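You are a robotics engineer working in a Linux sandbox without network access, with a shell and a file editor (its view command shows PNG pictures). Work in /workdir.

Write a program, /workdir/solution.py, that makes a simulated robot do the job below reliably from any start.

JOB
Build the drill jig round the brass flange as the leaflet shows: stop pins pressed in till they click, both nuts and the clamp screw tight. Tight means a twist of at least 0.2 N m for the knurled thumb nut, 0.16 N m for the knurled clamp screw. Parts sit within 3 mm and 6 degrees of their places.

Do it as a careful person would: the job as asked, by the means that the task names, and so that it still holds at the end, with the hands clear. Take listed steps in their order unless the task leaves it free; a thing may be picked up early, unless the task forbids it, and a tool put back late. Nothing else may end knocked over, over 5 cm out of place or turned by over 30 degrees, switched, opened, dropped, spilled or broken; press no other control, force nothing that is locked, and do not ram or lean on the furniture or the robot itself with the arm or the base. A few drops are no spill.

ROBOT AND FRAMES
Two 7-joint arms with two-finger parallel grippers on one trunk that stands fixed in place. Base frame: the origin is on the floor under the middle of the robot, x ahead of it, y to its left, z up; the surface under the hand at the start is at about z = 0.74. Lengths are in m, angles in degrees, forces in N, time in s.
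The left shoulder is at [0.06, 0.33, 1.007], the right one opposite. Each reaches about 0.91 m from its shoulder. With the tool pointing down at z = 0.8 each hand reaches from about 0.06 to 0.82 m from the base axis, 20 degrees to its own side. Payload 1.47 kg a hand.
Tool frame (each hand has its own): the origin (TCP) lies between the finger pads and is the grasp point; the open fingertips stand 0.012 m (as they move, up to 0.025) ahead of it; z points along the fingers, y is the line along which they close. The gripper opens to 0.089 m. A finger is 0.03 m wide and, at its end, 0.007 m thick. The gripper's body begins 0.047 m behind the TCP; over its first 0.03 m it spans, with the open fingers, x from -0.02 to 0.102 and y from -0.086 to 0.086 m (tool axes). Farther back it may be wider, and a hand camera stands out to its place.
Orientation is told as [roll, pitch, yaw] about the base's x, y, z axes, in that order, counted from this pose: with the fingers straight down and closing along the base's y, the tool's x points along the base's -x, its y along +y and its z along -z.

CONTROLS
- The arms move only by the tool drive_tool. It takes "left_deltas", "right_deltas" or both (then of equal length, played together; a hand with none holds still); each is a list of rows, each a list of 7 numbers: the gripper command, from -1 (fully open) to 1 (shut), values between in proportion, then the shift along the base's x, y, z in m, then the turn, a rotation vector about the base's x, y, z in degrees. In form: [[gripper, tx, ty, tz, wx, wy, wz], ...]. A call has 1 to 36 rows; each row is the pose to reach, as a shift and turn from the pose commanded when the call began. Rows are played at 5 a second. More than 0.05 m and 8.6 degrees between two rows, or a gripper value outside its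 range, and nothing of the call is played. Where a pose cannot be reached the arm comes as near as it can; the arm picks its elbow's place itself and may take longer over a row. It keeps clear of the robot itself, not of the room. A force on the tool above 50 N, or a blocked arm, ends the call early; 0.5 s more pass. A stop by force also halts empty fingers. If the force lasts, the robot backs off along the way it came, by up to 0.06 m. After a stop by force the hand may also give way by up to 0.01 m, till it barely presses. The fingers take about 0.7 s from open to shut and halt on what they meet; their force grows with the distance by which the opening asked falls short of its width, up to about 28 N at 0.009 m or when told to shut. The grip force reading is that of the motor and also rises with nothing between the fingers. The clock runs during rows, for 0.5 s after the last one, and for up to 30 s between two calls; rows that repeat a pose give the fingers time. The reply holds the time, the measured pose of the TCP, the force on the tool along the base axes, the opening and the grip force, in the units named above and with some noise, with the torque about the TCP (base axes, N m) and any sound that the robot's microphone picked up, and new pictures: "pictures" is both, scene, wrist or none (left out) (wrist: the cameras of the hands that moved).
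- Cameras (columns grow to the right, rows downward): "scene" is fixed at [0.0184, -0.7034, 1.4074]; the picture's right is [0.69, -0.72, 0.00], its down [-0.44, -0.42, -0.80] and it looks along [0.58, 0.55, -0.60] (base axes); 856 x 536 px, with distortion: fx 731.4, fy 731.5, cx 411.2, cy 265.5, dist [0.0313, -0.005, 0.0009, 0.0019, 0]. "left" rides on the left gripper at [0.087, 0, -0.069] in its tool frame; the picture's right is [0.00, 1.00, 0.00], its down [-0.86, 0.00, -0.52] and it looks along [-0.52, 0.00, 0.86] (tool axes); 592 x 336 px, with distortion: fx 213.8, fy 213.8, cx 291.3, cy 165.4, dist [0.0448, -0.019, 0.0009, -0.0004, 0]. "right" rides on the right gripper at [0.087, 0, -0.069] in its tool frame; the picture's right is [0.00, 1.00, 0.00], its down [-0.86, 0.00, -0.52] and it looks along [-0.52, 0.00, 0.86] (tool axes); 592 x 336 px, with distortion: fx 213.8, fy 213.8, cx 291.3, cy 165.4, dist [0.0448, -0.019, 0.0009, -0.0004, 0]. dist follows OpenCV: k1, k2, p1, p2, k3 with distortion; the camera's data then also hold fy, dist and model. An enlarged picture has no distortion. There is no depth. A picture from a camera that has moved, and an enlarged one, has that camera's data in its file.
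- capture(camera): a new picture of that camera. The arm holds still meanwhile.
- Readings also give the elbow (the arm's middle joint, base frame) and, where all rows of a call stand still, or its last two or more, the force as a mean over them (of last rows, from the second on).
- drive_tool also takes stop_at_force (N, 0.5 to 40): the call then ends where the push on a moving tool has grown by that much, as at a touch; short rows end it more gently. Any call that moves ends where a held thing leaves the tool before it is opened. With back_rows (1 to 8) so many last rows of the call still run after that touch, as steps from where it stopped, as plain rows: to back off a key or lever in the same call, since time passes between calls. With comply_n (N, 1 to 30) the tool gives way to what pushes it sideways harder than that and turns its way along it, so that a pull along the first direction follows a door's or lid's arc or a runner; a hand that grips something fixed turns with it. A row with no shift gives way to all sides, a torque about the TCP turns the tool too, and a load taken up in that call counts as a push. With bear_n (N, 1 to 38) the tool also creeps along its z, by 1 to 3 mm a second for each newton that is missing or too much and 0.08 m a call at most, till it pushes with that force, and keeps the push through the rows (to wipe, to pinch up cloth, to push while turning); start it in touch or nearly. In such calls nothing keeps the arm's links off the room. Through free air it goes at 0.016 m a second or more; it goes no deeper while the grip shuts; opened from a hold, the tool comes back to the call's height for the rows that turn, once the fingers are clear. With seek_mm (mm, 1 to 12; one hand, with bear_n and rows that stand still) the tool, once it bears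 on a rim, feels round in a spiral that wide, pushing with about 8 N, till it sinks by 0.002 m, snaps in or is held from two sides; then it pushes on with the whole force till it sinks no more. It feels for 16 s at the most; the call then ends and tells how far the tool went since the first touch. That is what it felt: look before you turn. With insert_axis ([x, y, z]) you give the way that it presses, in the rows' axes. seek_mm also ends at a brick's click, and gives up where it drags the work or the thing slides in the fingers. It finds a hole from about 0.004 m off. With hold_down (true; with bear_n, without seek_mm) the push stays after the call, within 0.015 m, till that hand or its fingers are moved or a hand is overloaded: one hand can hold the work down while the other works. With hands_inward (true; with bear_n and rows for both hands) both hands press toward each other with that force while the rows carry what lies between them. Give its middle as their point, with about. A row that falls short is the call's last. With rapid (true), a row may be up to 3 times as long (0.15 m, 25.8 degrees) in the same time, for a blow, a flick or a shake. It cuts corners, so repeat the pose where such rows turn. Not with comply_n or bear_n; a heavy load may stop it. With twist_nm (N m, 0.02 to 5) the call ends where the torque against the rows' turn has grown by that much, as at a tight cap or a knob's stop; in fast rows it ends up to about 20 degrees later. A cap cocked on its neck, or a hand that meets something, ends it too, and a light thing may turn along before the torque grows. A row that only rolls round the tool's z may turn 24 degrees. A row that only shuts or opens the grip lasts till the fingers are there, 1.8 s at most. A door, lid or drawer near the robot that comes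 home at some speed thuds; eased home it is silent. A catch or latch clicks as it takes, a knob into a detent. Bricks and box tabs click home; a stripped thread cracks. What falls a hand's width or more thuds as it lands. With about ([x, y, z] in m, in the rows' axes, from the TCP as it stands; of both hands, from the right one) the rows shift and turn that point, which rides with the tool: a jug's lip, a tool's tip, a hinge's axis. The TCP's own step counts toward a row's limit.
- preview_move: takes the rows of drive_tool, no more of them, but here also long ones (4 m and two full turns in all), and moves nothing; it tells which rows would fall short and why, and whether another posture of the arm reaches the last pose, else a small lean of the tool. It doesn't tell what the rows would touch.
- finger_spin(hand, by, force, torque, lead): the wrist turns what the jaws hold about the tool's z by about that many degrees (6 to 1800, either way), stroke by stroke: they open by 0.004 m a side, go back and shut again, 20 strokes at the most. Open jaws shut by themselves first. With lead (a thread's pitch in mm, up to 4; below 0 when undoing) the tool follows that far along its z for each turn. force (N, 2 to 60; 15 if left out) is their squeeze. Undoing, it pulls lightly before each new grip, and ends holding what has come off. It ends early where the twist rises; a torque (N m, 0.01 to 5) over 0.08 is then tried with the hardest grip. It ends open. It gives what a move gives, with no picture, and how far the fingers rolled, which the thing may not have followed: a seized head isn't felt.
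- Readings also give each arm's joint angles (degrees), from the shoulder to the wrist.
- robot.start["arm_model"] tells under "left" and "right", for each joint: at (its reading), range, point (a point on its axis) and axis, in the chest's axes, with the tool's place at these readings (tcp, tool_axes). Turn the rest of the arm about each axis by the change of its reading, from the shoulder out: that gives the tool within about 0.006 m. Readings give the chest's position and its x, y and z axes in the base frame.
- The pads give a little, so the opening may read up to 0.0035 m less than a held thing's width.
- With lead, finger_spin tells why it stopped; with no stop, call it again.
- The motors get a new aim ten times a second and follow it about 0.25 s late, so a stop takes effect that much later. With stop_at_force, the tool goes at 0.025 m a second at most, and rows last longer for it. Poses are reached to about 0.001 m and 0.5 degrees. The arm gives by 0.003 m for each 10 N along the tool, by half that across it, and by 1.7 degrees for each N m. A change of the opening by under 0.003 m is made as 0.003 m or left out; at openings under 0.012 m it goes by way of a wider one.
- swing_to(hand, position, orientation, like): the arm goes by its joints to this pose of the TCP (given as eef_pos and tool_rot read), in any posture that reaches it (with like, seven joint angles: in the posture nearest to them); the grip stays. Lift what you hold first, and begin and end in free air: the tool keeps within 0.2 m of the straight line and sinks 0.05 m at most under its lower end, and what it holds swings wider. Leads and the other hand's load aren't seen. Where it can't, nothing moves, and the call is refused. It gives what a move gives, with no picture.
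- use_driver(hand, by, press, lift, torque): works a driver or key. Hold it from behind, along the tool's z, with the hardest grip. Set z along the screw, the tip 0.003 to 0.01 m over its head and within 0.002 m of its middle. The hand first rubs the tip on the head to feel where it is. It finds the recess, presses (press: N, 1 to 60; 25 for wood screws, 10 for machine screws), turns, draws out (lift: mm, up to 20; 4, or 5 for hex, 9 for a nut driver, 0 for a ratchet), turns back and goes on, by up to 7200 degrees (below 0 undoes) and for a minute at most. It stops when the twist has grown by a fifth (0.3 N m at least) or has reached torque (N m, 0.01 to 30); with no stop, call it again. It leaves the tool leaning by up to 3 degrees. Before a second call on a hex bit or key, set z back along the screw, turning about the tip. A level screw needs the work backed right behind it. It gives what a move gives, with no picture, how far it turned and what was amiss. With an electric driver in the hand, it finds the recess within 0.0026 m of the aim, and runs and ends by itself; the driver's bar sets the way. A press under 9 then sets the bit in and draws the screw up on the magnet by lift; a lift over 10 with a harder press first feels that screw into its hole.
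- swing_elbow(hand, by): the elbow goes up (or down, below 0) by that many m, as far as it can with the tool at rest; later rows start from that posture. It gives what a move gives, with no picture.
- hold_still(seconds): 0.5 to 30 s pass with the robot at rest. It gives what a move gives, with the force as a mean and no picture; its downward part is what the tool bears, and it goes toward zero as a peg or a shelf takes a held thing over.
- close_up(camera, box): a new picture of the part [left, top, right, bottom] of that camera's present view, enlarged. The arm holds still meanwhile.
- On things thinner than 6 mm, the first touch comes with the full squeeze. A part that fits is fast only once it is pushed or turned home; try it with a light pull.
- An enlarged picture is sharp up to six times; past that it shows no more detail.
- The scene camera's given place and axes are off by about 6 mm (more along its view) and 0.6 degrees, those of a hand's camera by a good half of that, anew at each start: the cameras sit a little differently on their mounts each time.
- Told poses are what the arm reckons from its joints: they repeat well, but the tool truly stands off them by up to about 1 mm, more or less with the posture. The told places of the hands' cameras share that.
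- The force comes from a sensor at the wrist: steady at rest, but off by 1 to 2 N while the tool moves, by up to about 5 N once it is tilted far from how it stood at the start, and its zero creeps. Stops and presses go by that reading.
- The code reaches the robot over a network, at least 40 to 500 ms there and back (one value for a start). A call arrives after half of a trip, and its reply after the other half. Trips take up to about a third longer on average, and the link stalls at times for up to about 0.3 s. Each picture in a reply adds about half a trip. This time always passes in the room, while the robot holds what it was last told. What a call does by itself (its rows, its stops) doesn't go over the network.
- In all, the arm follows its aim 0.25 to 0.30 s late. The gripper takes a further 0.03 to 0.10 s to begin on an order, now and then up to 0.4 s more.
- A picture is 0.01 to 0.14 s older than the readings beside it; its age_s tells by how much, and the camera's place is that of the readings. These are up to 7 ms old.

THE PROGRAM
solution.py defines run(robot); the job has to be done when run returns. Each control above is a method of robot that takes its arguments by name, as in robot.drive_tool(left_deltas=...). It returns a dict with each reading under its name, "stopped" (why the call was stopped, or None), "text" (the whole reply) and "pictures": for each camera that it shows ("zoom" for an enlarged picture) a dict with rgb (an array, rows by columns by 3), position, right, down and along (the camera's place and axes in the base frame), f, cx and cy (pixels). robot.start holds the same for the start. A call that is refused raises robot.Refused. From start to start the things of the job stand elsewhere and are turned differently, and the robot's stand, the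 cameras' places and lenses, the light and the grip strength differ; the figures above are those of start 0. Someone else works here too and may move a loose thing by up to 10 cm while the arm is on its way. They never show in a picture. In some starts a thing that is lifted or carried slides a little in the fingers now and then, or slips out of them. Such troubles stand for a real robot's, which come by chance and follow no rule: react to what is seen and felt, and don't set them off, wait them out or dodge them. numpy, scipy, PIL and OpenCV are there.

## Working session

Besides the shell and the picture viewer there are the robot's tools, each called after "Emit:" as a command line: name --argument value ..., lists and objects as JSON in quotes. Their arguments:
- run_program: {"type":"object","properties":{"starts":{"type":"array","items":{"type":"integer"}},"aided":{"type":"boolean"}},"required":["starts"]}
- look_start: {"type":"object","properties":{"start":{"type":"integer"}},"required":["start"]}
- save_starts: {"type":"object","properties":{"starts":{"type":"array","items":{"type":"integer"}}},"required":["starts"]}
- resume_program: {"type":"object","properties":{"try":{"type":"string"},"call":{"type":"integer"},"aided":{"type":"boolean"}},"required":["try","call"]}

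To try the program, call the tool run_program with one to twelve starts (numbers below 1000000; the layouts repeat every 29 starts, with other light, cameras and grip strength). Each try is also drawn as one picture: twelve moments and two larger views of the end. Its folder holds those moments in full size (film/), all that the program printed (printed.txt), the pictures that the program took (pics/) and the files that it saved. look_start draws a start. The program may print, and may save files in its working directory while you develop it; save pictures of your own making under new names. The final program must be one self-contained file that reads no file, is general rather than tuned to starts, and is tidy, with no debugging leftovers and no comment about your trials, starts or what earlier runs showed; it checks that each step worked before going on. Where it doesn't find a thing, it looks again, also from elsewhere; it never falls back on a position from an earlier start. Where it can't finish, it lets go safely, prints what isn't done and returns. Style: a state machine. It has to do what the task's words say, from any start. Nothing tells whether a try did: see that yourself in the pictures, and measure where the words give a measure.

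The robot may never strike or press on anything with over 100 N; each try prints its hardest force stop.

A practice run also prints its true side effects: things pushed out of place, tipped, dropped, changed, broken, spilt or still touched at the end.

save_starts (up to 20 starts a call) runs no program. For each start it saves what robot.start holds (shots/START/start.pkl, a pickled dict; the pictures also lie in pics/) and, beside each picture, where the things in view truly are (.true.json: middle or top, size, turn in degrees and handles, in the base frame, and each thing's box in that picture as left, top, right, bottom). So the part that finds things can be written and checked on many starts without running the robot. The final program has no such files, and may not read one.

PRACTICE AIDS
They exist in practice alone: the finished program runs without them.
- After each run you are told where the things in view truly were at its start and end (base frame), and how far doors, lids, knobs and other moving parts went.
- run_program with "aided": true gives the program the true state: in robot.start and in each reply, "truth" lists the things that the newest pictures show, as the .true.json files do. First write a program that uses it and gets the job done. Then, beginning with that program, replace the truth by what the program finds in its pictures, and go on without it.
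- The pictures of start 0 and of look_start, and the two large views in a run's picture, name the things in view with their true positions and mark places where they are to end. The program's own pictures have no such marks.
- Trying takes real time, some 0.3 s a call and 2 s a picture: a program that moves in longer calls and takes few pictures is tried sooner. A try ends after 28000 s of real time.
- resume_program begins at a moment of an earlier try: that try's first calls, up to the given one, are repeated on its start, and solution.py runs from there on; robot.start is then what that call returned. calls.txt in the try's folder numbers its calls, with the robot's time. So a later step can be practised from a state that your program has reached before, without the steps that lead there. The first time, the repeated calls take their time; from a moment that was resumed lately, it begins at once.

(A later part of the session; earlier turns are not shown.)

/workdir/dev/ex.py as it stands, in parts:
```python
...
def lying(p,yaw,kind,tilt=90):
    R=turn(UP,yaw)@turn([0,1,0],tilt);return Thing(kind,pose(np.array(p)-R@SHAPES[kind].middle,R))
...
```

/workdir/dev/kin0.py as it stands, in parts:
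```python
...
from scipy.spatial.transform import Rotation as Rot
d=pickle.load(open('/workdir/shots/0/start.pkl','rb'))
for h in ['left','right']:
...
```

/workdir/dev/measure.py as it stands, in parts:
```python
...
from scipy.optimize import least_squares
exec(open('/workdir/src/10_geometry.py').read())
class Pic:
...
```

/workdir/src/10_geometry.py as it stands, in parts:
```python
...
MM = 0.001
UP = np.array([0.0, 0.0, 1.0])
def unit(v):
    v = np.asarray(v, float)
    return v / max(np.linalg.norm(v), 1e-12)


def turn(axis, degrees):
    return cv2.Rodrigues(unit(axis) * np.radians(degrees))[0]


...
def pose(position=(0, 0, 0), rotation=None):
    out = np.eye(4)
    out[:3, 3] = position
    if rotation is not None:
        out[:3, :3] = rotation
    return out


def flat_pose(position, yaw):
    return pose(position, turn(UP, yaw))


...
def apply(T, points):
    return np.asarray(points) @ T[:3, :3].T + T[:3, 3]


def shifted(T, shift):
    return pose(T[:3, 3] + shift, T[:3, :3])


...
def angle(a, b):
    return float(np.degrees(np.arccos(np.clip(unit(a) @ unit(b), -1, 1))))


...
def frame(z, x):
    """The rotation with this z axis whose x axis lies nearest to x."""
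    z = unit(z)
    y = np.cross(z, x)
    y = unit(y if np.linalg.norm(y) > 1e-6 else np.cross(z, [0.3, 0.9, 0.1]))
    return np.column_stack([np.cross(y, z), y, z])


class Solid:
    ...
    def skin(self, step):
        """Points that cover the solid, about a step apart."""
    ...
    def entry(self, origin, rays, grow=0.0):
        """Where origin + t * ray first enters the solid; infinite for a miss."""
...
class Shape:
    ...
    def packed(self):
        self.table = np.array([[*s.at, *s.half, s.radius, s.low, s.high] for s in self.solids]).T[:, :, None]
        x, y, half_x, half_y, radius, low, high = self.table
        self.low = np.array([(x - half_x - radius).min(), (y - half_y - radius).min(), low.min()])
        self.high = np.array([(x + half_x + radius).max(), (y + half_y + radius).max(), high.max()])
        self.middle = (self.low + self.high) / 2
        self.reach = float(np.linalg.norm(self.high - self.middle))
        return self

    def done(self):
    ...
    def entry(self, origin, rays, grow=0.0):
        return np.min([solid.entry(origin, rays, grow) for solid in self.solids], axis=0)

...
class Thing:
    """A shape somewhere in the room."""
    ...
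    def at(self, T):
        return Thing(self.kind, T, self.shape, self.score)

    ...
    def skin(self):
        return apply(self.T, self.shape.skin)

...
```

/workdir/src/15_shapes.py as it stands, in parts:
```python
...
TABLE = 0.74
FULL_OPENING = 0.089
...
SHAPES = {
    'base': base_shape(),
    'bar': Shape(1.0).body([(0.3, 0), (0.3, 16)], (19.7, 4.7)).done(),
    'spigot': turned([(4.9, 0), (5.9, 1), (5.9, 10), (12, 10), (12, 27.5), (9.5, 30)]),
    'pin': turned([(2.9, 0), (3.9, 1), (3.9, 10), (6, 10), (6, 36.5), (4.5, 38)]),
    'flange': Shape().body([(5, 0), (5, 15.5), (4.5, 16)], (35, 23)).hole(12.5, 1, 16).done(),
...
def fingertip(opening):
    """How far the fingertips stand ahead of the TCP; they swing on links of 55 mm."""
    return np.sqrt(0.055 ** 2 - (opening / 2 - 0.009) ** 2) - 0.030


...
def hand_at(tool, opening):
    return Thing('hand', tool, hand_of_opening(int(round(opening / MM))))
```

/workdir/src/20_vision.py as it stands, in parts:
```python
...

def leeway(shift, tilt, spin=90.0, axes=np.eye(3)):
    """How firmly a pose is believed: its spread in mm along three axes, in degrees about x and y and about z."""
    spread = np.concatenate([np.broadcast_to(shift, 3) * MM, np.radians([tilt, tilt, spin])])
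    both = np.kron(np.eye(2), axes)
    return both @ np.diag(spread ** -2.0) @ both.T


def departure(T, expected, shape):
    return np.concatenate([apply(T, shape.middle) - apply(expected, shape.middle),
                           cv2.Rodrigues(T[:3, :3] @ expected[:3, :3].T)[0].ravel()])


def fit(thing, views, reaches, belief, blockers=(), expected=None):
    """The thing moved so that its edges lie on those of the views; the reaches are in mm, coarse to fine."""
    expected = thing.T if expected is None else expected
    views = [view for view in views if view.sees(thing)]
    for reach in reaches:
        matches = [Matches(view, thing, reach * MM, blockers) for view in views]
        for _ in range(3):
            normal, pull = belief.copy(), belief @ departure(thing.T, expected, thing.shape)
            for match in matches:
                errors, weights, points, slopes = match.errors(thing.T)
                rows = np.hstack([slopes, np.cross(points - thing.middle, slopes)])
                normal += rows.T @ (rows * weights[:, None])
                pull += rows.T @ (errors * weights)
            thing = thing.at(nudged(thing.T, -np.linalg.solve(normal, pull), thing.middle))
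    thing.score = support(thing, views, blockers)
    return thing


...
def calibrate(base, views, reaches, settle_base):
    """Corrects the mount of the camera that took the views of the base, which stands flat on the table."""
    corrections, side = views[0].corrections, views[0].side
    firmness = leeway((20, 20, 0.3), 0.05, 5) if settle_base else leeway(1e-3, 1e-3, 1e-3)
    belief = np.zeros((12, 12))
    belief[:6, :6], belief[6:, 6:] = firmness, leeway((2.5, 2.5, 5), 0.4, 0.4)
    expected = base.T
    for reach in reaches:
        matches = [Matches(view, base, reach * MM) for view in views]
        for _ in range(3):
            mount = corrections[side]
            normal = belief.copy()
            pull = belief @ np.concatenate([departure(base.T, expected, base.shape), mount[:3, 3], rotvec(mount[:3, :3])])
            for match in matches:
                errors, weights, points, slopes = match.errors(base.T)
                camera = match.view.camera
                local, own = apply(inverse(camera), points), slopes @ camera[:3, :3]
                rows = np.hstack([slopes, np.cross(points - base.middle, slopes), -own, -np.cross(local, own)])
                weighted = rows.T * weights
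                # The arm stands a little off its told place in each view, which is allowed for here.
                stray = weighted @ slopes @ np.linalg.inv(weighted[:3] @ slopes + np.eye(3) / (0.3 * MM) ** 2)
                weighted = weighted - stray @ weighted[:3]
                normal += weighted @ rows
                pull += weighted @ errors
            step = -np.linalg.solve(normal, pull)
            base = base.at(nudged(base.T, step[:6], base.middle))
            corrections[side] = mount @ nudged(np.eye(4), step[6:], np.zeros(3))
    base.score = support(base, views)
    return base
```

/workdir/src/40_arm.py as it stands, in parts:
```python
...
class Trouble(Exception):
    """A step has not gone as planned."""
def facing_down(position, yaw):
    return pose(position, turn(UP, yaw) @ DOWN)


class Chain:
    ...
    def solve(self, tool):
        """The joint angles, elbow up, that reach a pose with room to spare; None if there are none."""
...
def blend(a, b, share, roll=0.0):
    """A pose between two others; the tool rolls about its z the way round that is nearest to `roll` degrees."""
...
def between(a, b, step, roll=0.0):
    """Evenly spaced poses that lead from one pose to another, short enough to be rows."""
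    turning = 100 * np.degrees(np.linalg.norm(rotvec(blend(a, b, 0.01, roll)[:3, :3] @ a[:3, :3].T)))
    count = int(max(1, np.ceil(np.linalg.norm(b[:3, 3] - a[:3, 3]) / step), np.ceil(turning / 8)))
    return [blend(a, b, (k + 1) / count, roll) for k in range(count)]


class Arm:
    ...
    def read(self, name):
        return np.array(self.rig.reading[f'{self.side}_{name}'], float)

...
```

```bash
cd /workdir
python - <<'E'
s=open('/workdir/src/20_vision.py').read()
old=s[s.index('def leeway('):s.index('def departure(')]
s=s.replace(old,'''def leeway(shifts, turns, axes=np.eye(3)):
    """How firmly a pose is believed, from its spread along three axes in mm and about them in degrees."""
    spread = np.concatenate([np.broadcast_to(shifts, 3) * MM, np.radians(np.broadcast_to(turns, 3))])
    both = np.kron(np.eye(2), axes)
    return both @ np.diag(spread ** -2.0) @ both.T


''')
s=s.replace("leeway((20, 20, 0.3), 0.05, 5) if settle_base else leeway(1e-3, 1e-3, 1e-3)","leeway((20, 20, 0.3), (0.05, 0.05, 5)) if settle_base else leeway(1e-3, 1e-3)").replace("leeway((2.5, 2.5, 5), 0.4, 0.4)","leeway((2.5, 2.5, 5), 0.4)")
s=s.replace('''            normal, pull = belief.copy(), belief @ departure(thing.T, expected, thing.shape)
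''','''            normal, pull = belief.copy(), belief @ departure(thing.T, expected, thing.shape)
            if thing.shape.round:
                normal[3:, 3:] += 1e6 * np.outer(thing.axis, thing.axis)
''')
open('/workdir/src/20_vision.py','w').write(s)
s=open('/workdir/src/10_geometry.py').read()
s=s.replace('''        self.reach = float(np.linalg.norm(self.high - self.middle))
''','''        self.reach = float(np.linalg.norm(self.high - self.middle))
        self.round = not self.table[:4].any()
''')
open('/workdir/src/10_geometry.py','w').write(s)
E
cat > src/50_plan.py <<'E'

# ---------------------------------------------------------------- grips, places and ways

# For each kind, in mm: the height of the fingertips on it when it is fitted, and the pinches that it offers as
# (closing axis, width, lowest and highest point). The first pinch is the one for fitting.
GRIPS = {
    'bar': (6, [(1, 10, 0, 16), (0, 40, 0, 16), (2, 16, 0, 16)]),
    'spigot': (14, [(1, 24, 10, 27.5), (1, 11.8, 1, 10)]),
    'pin': (24, [(1, 12, 10, 36.5)]),
    'flange': (4, [(0, 80, 0, 16), (1, 56, 0, 16)]),
    'pad': (6, [(1, 31, 5, 13)]),
    'pillar': (23, [(1, 20, 0, 40)]),
    'plate': (1.2, [(1, 56, 0, 10)]),
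    'washer': (-2, [(1, 24, 0, 4)]),
    'nut': (9, [(1, 28, 10, 20), (1, 16, 0, 10)]),
    'bush': (19, [(1, 21, 18, 27.2), (1, 15, 1.3, 18)]),
    'screw': (24.5, [(1, 28, 24.3, 34.5), (1, 14, 11, 24.3)]),
}
REVERSIBLE = {'bar', 'flange', 'pillar', 'washer'}
STANDOFF = 0.06


class Grip:
    """The tool's pose in a part's frame, the width that it pinches and how wide it opens to get there."""

    def __init__(self, T, width, cost=0.0, opening=None):
        self.T, self.width, self.cost = T, width, cost
        self.opening = opening or min(FULL_OPENING, width + 0.014)


def spins(shape, step):
    return [flat_pose((0, 0, 0), yaw) for yaw in range(0, 360, step if shape.round else 180)]


def fitting_grips(kind, step=15):
    """The grips from above with which a part can be fitted."""
    tips, ((axis, width, _, _), *_) = GRIPS[kind]
    T = facing_down((0, 0, tips * MM + fingertip(width * MM)), 90 * (1 - axis))
    return [Grip(spin @ T, width * MM) for spin in spins(SHAPES[kind], step)]


@functools.lru_cache(maxsize=None)
def other_grips(kind, giving):
    """Grips from all sides, in groups of like direction. Those for giving leave room for a fitting grip."""
    shape, groups = SHAPES[kind], []
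    taker = fitting_grips(kind)[0]
    in_the_way = np.vstack([shape.skin, hand_at(taker.T, taker.opening).skin]) if giving else shape.skin
    for axis, width, low, high in GRIPS[kind][1]:
        closing, width = np.eye(3)[axis], width * MM
        spans = [np.linspace(a, b, 13) for a, b in zip(shape.low[:2], shape.high[:2])]
        spans = [[0.0], [0.0]] if shape.round else spans
        spans.append(np.linspace(low, high, 25 if shape.round else 9) * MM)
        spans[axis] = [shape.middle[axis]]
        face = np.array(list(itertools.product(*spans)))
        beside = np.abs((in_the_way - shape.middle) @ closing) - width / 2
        proud = in_the_way[(beside > 0.3 * MM) & (beside < 14 * MM)]
        for degrees in range(0, 360, 15):
            ahead = turn(closing, degrees) @ np.eye(3)[(axis + 1) % 3]
            across = np.cross(closing, ahead)
            plane = np.column_stack([across, ahead])
            touch, keep_off, weight = face @ plane, proud @ plane, shape.middle @ plane
            group = []
            for x, depth in itertools.product(np.arange(-20, 21, 2) * MM, np.arange(-8, 27, 1.5) * MM):
                tip = touch.mean(0) + (x, depth)
                aside, behind = np.abs(touch[:, 0] - tip[0]), tip[1] - touch[:, 1]
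                held = touch[(aside < 14 * MM) & (behind > 2 * MM) & (behind < 37 * MM) & (aside - behind < 10 * MM)]
                if len(held) < 4 or np.linalg.norm(np.ptp(held, axis=0)) < 4.5 * MM:
                    continue
                if ((np.abs(keep_off[:, 0] - tip[0]) < 17.8 * MM) & (np.abs(tip[1] - 29 * MM - keep_off[:, 1]) < 30.5 * MM)).any():
                    continue
                spread = np.linalg.norm(held.std(0))
                cost = (2 * MM + 0.25 * np.linalg.norm(held.mean(0) - weight)) / spread + 0.2 * len(face) / len(held) \
                    + 20 * abs(x) + 5 * abs(depth - 8 * MM)
                origin = plane @ (tip - (0, fingertip(width))) + closing * (shape.middle @ closing)
                group.append(Grip(pose(origin, np.column_stack([across, closing, ahead])), width, cost))
            groups.append(sorted(group, key=lambda grip: grip.cost))
    return [group for group in groups if group]


def grips_in_place(part, giving):
    """The grips from all sides that a part offers as it lies, with the fingertips above what it lies on."""
    floor, grips = part.skin[:, 2].min() + 1.3 * MM, []
    turns = spins(part.shape, 15) if part.shape.round else [np.eye(4), None]
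    for group, spin in itertools.product(other_grips(part.kind, giving), turns):
        before, after = (np.eye(4), flat_pose((0, 0, 0), 180)) if spin is None else (spin, np.eye(4))
        R = (part.T @ before @ group[0].T @ after)[:3, :3]
        if R[2, 2] > -0.55 or abs(R[2, 1]) > 0.6:
            continue
        dip = 15.5 * MM * abs(R[2, 0]) + (group[0].opening / 2 + 7 * MM) * abs(R[2, 1]) - fingertip(group[0].width) * R[2, 2]
        row = (part.T @ before)[2]
        high_enough = (grip for grip in group if row @ grip.T[:, 3] - dip > floor)
        grips += [Grip(before @ grip.T @ after, grip.width, grip.cost + angle(R[:, 2], -UP) / 40 + 3 * abs(R[2, 1]))
                  for grip in itertools.islice(high_enough, 2)]
    return sorted(grips, key=lambda grip: grip.cost)


def ways_up(part):
    """The part with each end as its top that may be so; a round part's x axis is turned upward."""
    ends = [part.T]
    if part.kind in REVERSIBLE:
        ends.append(part.T @ pose(2 * part.shape.middle, turn((1, 0, 0), 180)))
        ends = [T for T in ends if T[2, 2] > -0.5]
    if part.shape.round:
        ends = [pose(T[:3, 3], frame(T[:3, 2], UP if abs(T[2, 2]) < 0.995 else (1, 0, 0))) for T in ends]
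    return [part.at(T) for T in ends]


def backed(tool, distance):
    return shifted(tool, -distance * tool[:3, 2])


def raised(T, height):
    return shifted(T, height * UP)


def gap(points, obstacles, enough):
    """The least distance of the points from the table and the obstacles, or `enough` if it is larger."""
    least = min(enough, points[:, 2].min() - TABLE)
    low, high = points.min(0), points.max(0)
    for thing in obstacles:
        middle = thing.middle
        if np.linalg.norm(middle - np.clip(middle, low, high)) < thing.shape.reach + enough:
            least = min(least, thing.gap(points, enough))
    return least


def strain(arm, tool):
    """How awkward a pose is for an arm; None if it can't take it."""
    joints = arm.chain.solve(tool)
    return None if joints is None else (joints[6] / 170) ** 2 + max(0.0, 65 - joints[3]) / 25


def trial(arm, part, grip, obstacles):
    """The grip with its cost at the part's place, opening as wide as there is room; None if it won't do."""
    tool = part.T @ grip.T
    costs = strain(arm, tool)
    if costs is None or gap(hand_at(tool, grip.width).skin, obstacles, 0.002) < 0.7 * MM:
        return None
    for play, price in ((0.014, 0.0), (0.007, 1.0)):
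        opening = min(FULL_OPENING, grip.width + play)
        if min(gap(hand_at(backed(tool, back), opening).skin, obstacles, 0.002) for back in (0, 0.02, 0.04)) > 0.7 * MM:
            if strain(arm, backed(tool, STANDOFF)) is None:
                return None
            room = gap(hand_at(raised(tool, 0.007), opening).skin, obstacles, 0.007)
            return Grip(grip.T, grip.width, grip.cost + costs + price + (0.007 - room) / 0.003, opening)
    return None


def usable(arm, part, grips, obstacles, most):
    """The first few of the grips that the arm can take, the cheapest first."""
    tried = (trial(arm, part, grip, obstacles) for grip in grips)
    return sorted(itertools.islice(filter(None, tried), most), key=lambda grip: grip.cost)


class Errand:
    """A way to bring a part on: to its seat, to a meeting of the hands, or to a spot on the table."""

    def __init__(self, arm, part, grip, cost, meeting=None, taking=None, spot=None):
        self.arm, self.part, self.grip, self.cost = arm, part, grip, cost
        self.meeting, self.taking, self.spot = meeting, taking, spot


def direct_errand(rig, part, obstacles):
    errands = [Errand(rig.right, end, grip, grip.cost) for end in ways_up(part) if end.axis[2] > 0.55
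               for grip in usable(rig.right, end, fitting_grips(part.kind), obstacles, 24)]
    return min(errands, key=lambda errand: errand.cost, default=None)


def find_meeting(rig, part, giving, obstacles):
    """A pose of the part in free air where the right hand can take it from the left, and the grip for that."""
    giver = hand_at(giving.T, giving.width)
    takings = [grip for grip in fitting_grips(part.kind, 90)
               if giver.gap(hand_at(grip.T, grip.opening).skin, 0.002) > 0.8 * MM
               and giver.gap(hand_at(backed(grip.T, 0.012), grip.opening).skin, 0.012) > (0.008 if part.shape.round else 0)]
    for height, x, y in itertools.product((0.84, 0.88, 0.92), (0.40, 0.46), (0.03, -0.04)):
        found = []
        for taking in takings:
            left, right = giving.T[:3, 2], taking.T[:3, 2]
            own = frame(left - right, left + right if angle(left, right) < 170 else taking.T[:3, 0])
            for lean, swing in itertools.product((0, 20, -20), (0, 30, -30)):
                R = turn((1, 0, 0), lean) @ turn((0, 1, 0), -abs(swing)) @ frame((0, -1, 0), -UP) @ own.T
                T = pose((x, y, height) - R @ part.shape.middle, R)
                tools = [(rig.left, T @ giving.T), (rig.right, T @ taking.T), (rig.right, backed(T @ taking.T, STANDOFF))]
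                costs = [strain(arm, tool) for arm, tool in tools]
                if None not in costs and all(gap(hand_at(tool, 0.05).skin, obstacles, 0.03) > 0.025 for _, tool in tools):
                    found.append((sum(costs), T, taking))
                    break
        if found:
            return min(found, key=lambda entry: entry[0])[1:]
    return None


def giving_errand(rig, part, obstacles):
    choices = [(grip, end) for end in ways_up(part)
               for grip in usable(rig.left, end, grips_in_place(end, True), obstacles, 8)]
    for grip, end in sorted(choices, key=lambda choice: choice[0].cost)[:6]:
        meeting = find_meeting(rig, end, grip, obstacles)
        if meeting:
            return Errand(rig.left, end, grip, 3 + grip.cost, *meeting)
    return None


def final_errand(rig, part, obstacles):
    return direct_errand(rig, part, obstacles) or giving_errand(rig, part, obstacles)


def free_spots(part, obstacles):
    """Places on the bare table within reach of both hands, the roomiest first."""
    spots = []
    for x, y in itertools.product(np.arange(0.31, 0.66, 0.025), np.arange(-0.33, 0.2, 0.025)):
        room = gap(np.array([[x, y, TABLE + 0.2]]), [], 0.1)
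        room = min([room] + [thing.gap(np.array([[x, y, TABLE + 0.01]]), 0.1) for thing in obstacles])
        room -= np.hypot(*part.shape.high[:2])
        if room > 0.022:
            spots.append((min(room, 0.05) - 0.08 * np.hypot(x - 0.42, y + 0.02), x, y))
    chosen = []
    for _, x, y in sorted(spots, reverse=True):
        if all(np.hypot(x - a, y - b) > 0.05 for a, b in chosen):
            chosen.append((x, y))
    return chosen


def relay_errand(rig, part, obstacles):
    """A way to set a part down elsewhere, if possible so that it can be fitted from there."""
    choices = [(grip, arm, end) for arm in (rig.right, rig.left) for end in ways_up(part)[:1]
               for grip in usable(arm, end, grips_in_place(end, False), obstacles, 10)]
    choices.sort(key=lambda choice: choice[0].cost)
    fallback = None
    for x, y in free_spots(part, obstacles)[:6] if choices else []:
        for yaw in (0, 90, 270, 180, 45, 315, 135, 225):
            there = resting(choices[0][2], (x, y), TABLE, yaw)
            able = ((grip, arm, end, trial(arm, there, grip, obstacles)) for grip, arm, end in choices)
            grip, arm, end, placing = next((entry for entry in able if entry[3]), [None] * 4)
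            if placing:
                errand = Errand(arm, end, grip, 8 + grip.cost, spot=there.T)
                if final_errand(rig, there, obstacles):
                    return errand
                if fallback is None and np.hypot(*(there.middle - part.middle)[:2]) > 0.1:
                    fallback = errand
    return fallback


def route(arm, goal, obstacles, opening):
    """Rows that take the hand and its load to a pose: up, across above whatever is in the way, and down."""
    joints = arm.chain.solve(goal)
    sense = np.sign(arm.chain.axes[6] @ arm.chain.tool[:3, 2])
    roll = 0.0 if joints is None else (joints[6] - arm.joints[6]) * sense
    points = hand_at(np.eye(4), opening).skin[::3]
    if arm.load:
        points = np.vstack([points, arm.load.skin])

    def lowest(T):
        return apply(T, points)[:, 2].min()

    def clear(poses, margin):
        return all(gap(apply(T, points), obstacles, margin) >= margin for T in poses)

    start = arm.aim
    if np.linalg.norm(goal[:3, 3] - start[:3, 3]) < 0.08 and clear(between(start, goal, 0.01, roll), 0.008):
        return between(start, goal, 0.03, roll)
    halfway = blend(start, goal, 0.5, roll)
    hub = pose([0.4, halfway[1, 3], halfway[2, 3]], halfway[:3, :3])
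    for via in ([], [hub]):
        for level in TABLE + np.array([0.07, 0.09, 0.11, 0.14, 0.18, 0.23]):
            stops = [raised(T, max(0.0, level - lowest(T))) for T in [start, *via, goal]]
            legs = list(itertools.pairwise(stops))
            if all(clear(between(a, b, 0.02, roll / len(legs)), 0.012) for a, b in legs):
                rows = between(start, stops[0], 0.03) + [stops[0]] if stops[0][2, 3] > start[2, 3] + 0.003 else []
                rows += [T for a, b in legs for T in between(a, b, 0.045, roll / len(legs))]
                return rows + ([stops[-1]] + between(stops[-1], goal, 0.03) if stops[-1][2, 3] > goal[2, 3] else [])
    raise Trouble('there is no clear way for the hand')
E
cat >> src/15_shapes.py <<'E'


# How each kind can rest on a level surface: the turns (axis, degrees) from standing upright.
X_AXIS, Y_AXIS = (1, 0, 0), (0, 1, 0)
RESTS = {
    'base': [(UP, 0)],
    'bar': [(UP, 0), (X_AXIS, 90), (Y_AXIS, 90)],
    'spigot': [(UP, 0), (Y_AXIS, 90), (Y_AXIS, 180)],
    'pin': [(Y_AXIS, 90), (UP, 0), (Y_AXIS, 180)],
    'flange': [(UP, 0), (X_AXIS, 90)],
    'pad': [(UP, 0), (Y_AXIS, 180)],
    'pillar': [(UP, 0), (Y_AXIS, 90)],
    'plate': [(UP, 0)],
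    'washer': [(UP, 0)],
    'nut': [(UP, 0), (Y_AXIS, 180), (Y_AXIS, 59)],
    'bush': [(UP, 0), (Y_AXIS, 80), (Y_AXIS, 180)],
    'screw': [(Y_AXIS, 68.4), (Y_AXIS, 180)],
}


def stood_on(thing, level):
    return thing.at(shifted(thing.T, (level - thing.skin[:, 2].min()) * UP))


def resting(part, place, level, yaw):
    """The part laid on a level surface in the rest that is nearest to how it lies now, then turned by a yaw."""
    up = part.T[2, :3]
    rests = [turn(*rest)[2] for rest in RESTS[part.kind]]
    if part.shape.round:
        rests = [np.array([*(np.hypot(*rest[:2]) * unit(up[:2] + 1e-9)), rest[2]]) for rest in rests]
    if part.kind in ('bar', 'flange'):
        rests += [-rest for rest in rests]
    rest = part.T[:3, :3] @ max(rests, key=lambda rest: rest @ up)
    R = turn(UP, yaw) @ turn(np.cross(rest, UP), angle(rest, UP)) @ part.T[:3, :3]
    return stood_on(part.at(pose((*place, 0) - R @ part.shape.middle, R)), level)
E
cat > dev/t_plan.py <<'E'
from ex import *
import pickle,types
s=pickle.load(open(f'/workdir/shots/0/start.pkl','rb'))
rig=Rig(types.SimpleNamespace(start=s))
base=Thing('base',flat_pose([0.545,-0.233,0.74],-90))
def d(e):
    if e is None: return None
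    T=e.part.T@e.grip.T
    return e.arm.side,'w',round(e.grip.width*1000),'cost',round(e.cost,2),'z',T[:3,2].round(2),'in part',(e.grip.T[:3,3]*1000).round(1),'meet',None if e.meeting is None else (e.meeting[:3,3],e.meeting[:3,2].round(2)),'spot',None if e.spot is None else (e.spot[:3,3],e.spot[:3,2].round(2))
for p in [lying([0.44,-0.145,0.746],158,'pin'),lying([0.697,0.079,0.746],36,'pin'),lying([0.735,-0.128,0.752],-90,'spigot'),lying([0.647,-0.341,0.749],90,'bush',80),stood_on(lying([0.68,-0.497,0.754],-45,'screw',68.4),.74),stood_on(lying([0.6,-0.65,0.754],-45,'screw',180),.74),Thing('spigot',flat_pose([0.888,0.088,0.74],0)),stood_on(Thing('bar',pose([0.638,0.106,0.745],turn([1,0,0],90))),.74),Thing('flange',flat_pose([0.527,0.08,0.758],83)),Thing('bar',flat_pose([0.834,0.088,0.74],20)),lying([0.787,-0.07,0.75],10,'pillar')]:
    t=time.time();e=final_errand(rig,p,[base]) or relay_errand(rig,p,[base]);print(p.kind,round(time.time()-t,1),str(d(e)).replace('array','').replace('np.float64',''))
E
cd dev; python t_plan.py
```

```text
pin 0.3 ('left', 'w', 12, 'cost', (5.07), 'z', ([-0.,  0., -1.]), 'in part', ([20.9, -0. ,  5.2]), 'meet', (([0.4  , 0.043, 0.827]), ([ 0.  , -0.71,  0.71])), 'spot', None)
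pin 0.0 ('left', 'w', 12, 'cost', (5.16), 'z', ([-0., -0., -1.]), 'in part', ([20.9,  0. ,  5.2]), 'meet', (([0.4  , 0.043, 0.827]), ([ 0.  , -0.71,  0.71])), 'spot', None)
spigot 1.4 ('right', 'w', 24, 'cost', (9.45), 'z', ([-0., -0., -1.]), 'in part', ([16.4, -0. , 18.8]), 'meet', None, 'spot', (([ 0.41 , -0.015,  0.752]), ([ 0., -1.,  0.])))
bush 1.2 ('right', 'w', 21, 'cost', (10.07), 'z', ([-0.  , -0.09, -1.  ]), 'in part', ([17.4,  0. , 27.3]), 'meet', None, 'spot', (([ 0.41 , -0.044,  0.747]), ([0.  , 0.98, 0.17])))
screw 1.4 ('right', 'w', 28, 'cost', (10.05), 'z', ([ 0.08, -0.08, -0.99]), 'in part', ([15.7,  0. , 33.6]), 'meet', None, 'spot', (([ 0.399, -0.019,  0.744]), ([ 0.66, -0.66,  0.37])))
screw 1.1 ('right', 'w', 14, 'cost', (9.32), 'z', ([ 0., -0., -1.]), 'in part', ([ 0. ,  0. , -3.3]), 'meet', None, 'spot', (([ 0.41 , -0.03 ,  0.774]), ([ 0., -0., -1.])))
spigot 0.2 ('left', 'w', 24, 'cost', (10.83), 'z', ([ 0.61, -0.35, -0.71]), 'in part', ([-10.1,   5.8,  30.4]), 'meet', None, 'spot', (([ 0.41, -0.03,  0.74]), ([0., 0., 1.])))
bar 1.3 ('left', 'w', 40, 'cost', (4.04), 'z', ([ 0., -0., -1.]), 'in part', ([  0. , -21.4,   8. ]), 'meet', (([0.4  , 0.036, 0.834]), ([ 0.  , -0.71,  0.71])), 'spot', None)
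flange 0.0 ('right', 'w', 80, 'cost', (0.08), 'z', ([ 0.,  0., -1.]), 'in part', ([ 0. ,  0. , 19.4]), 'meet', None, 'spot', None)
bar 1.8 ('left', 'w', 10, 'cost', (11.51), 'z', ([ 0.66,  0.24, -0.71]), 'in part', ([-5.2,  0. , 30.2]), 'meet', None, 'spot', (([ 0.41, -0.03,  0.74]), ([0., 0., 1.])))
pillar 0.9 ('right', 'w', 20, 'cost', (9.82), 'z', ([ 0.25,  0.04, -0.97]), 'in part', ([20.3,  0. , 14.6]), 'meet', None, 'spot', (([ 0.39 , -0.033,  0.75 ]), ([0.98, 0.17, 0.  ])))
```

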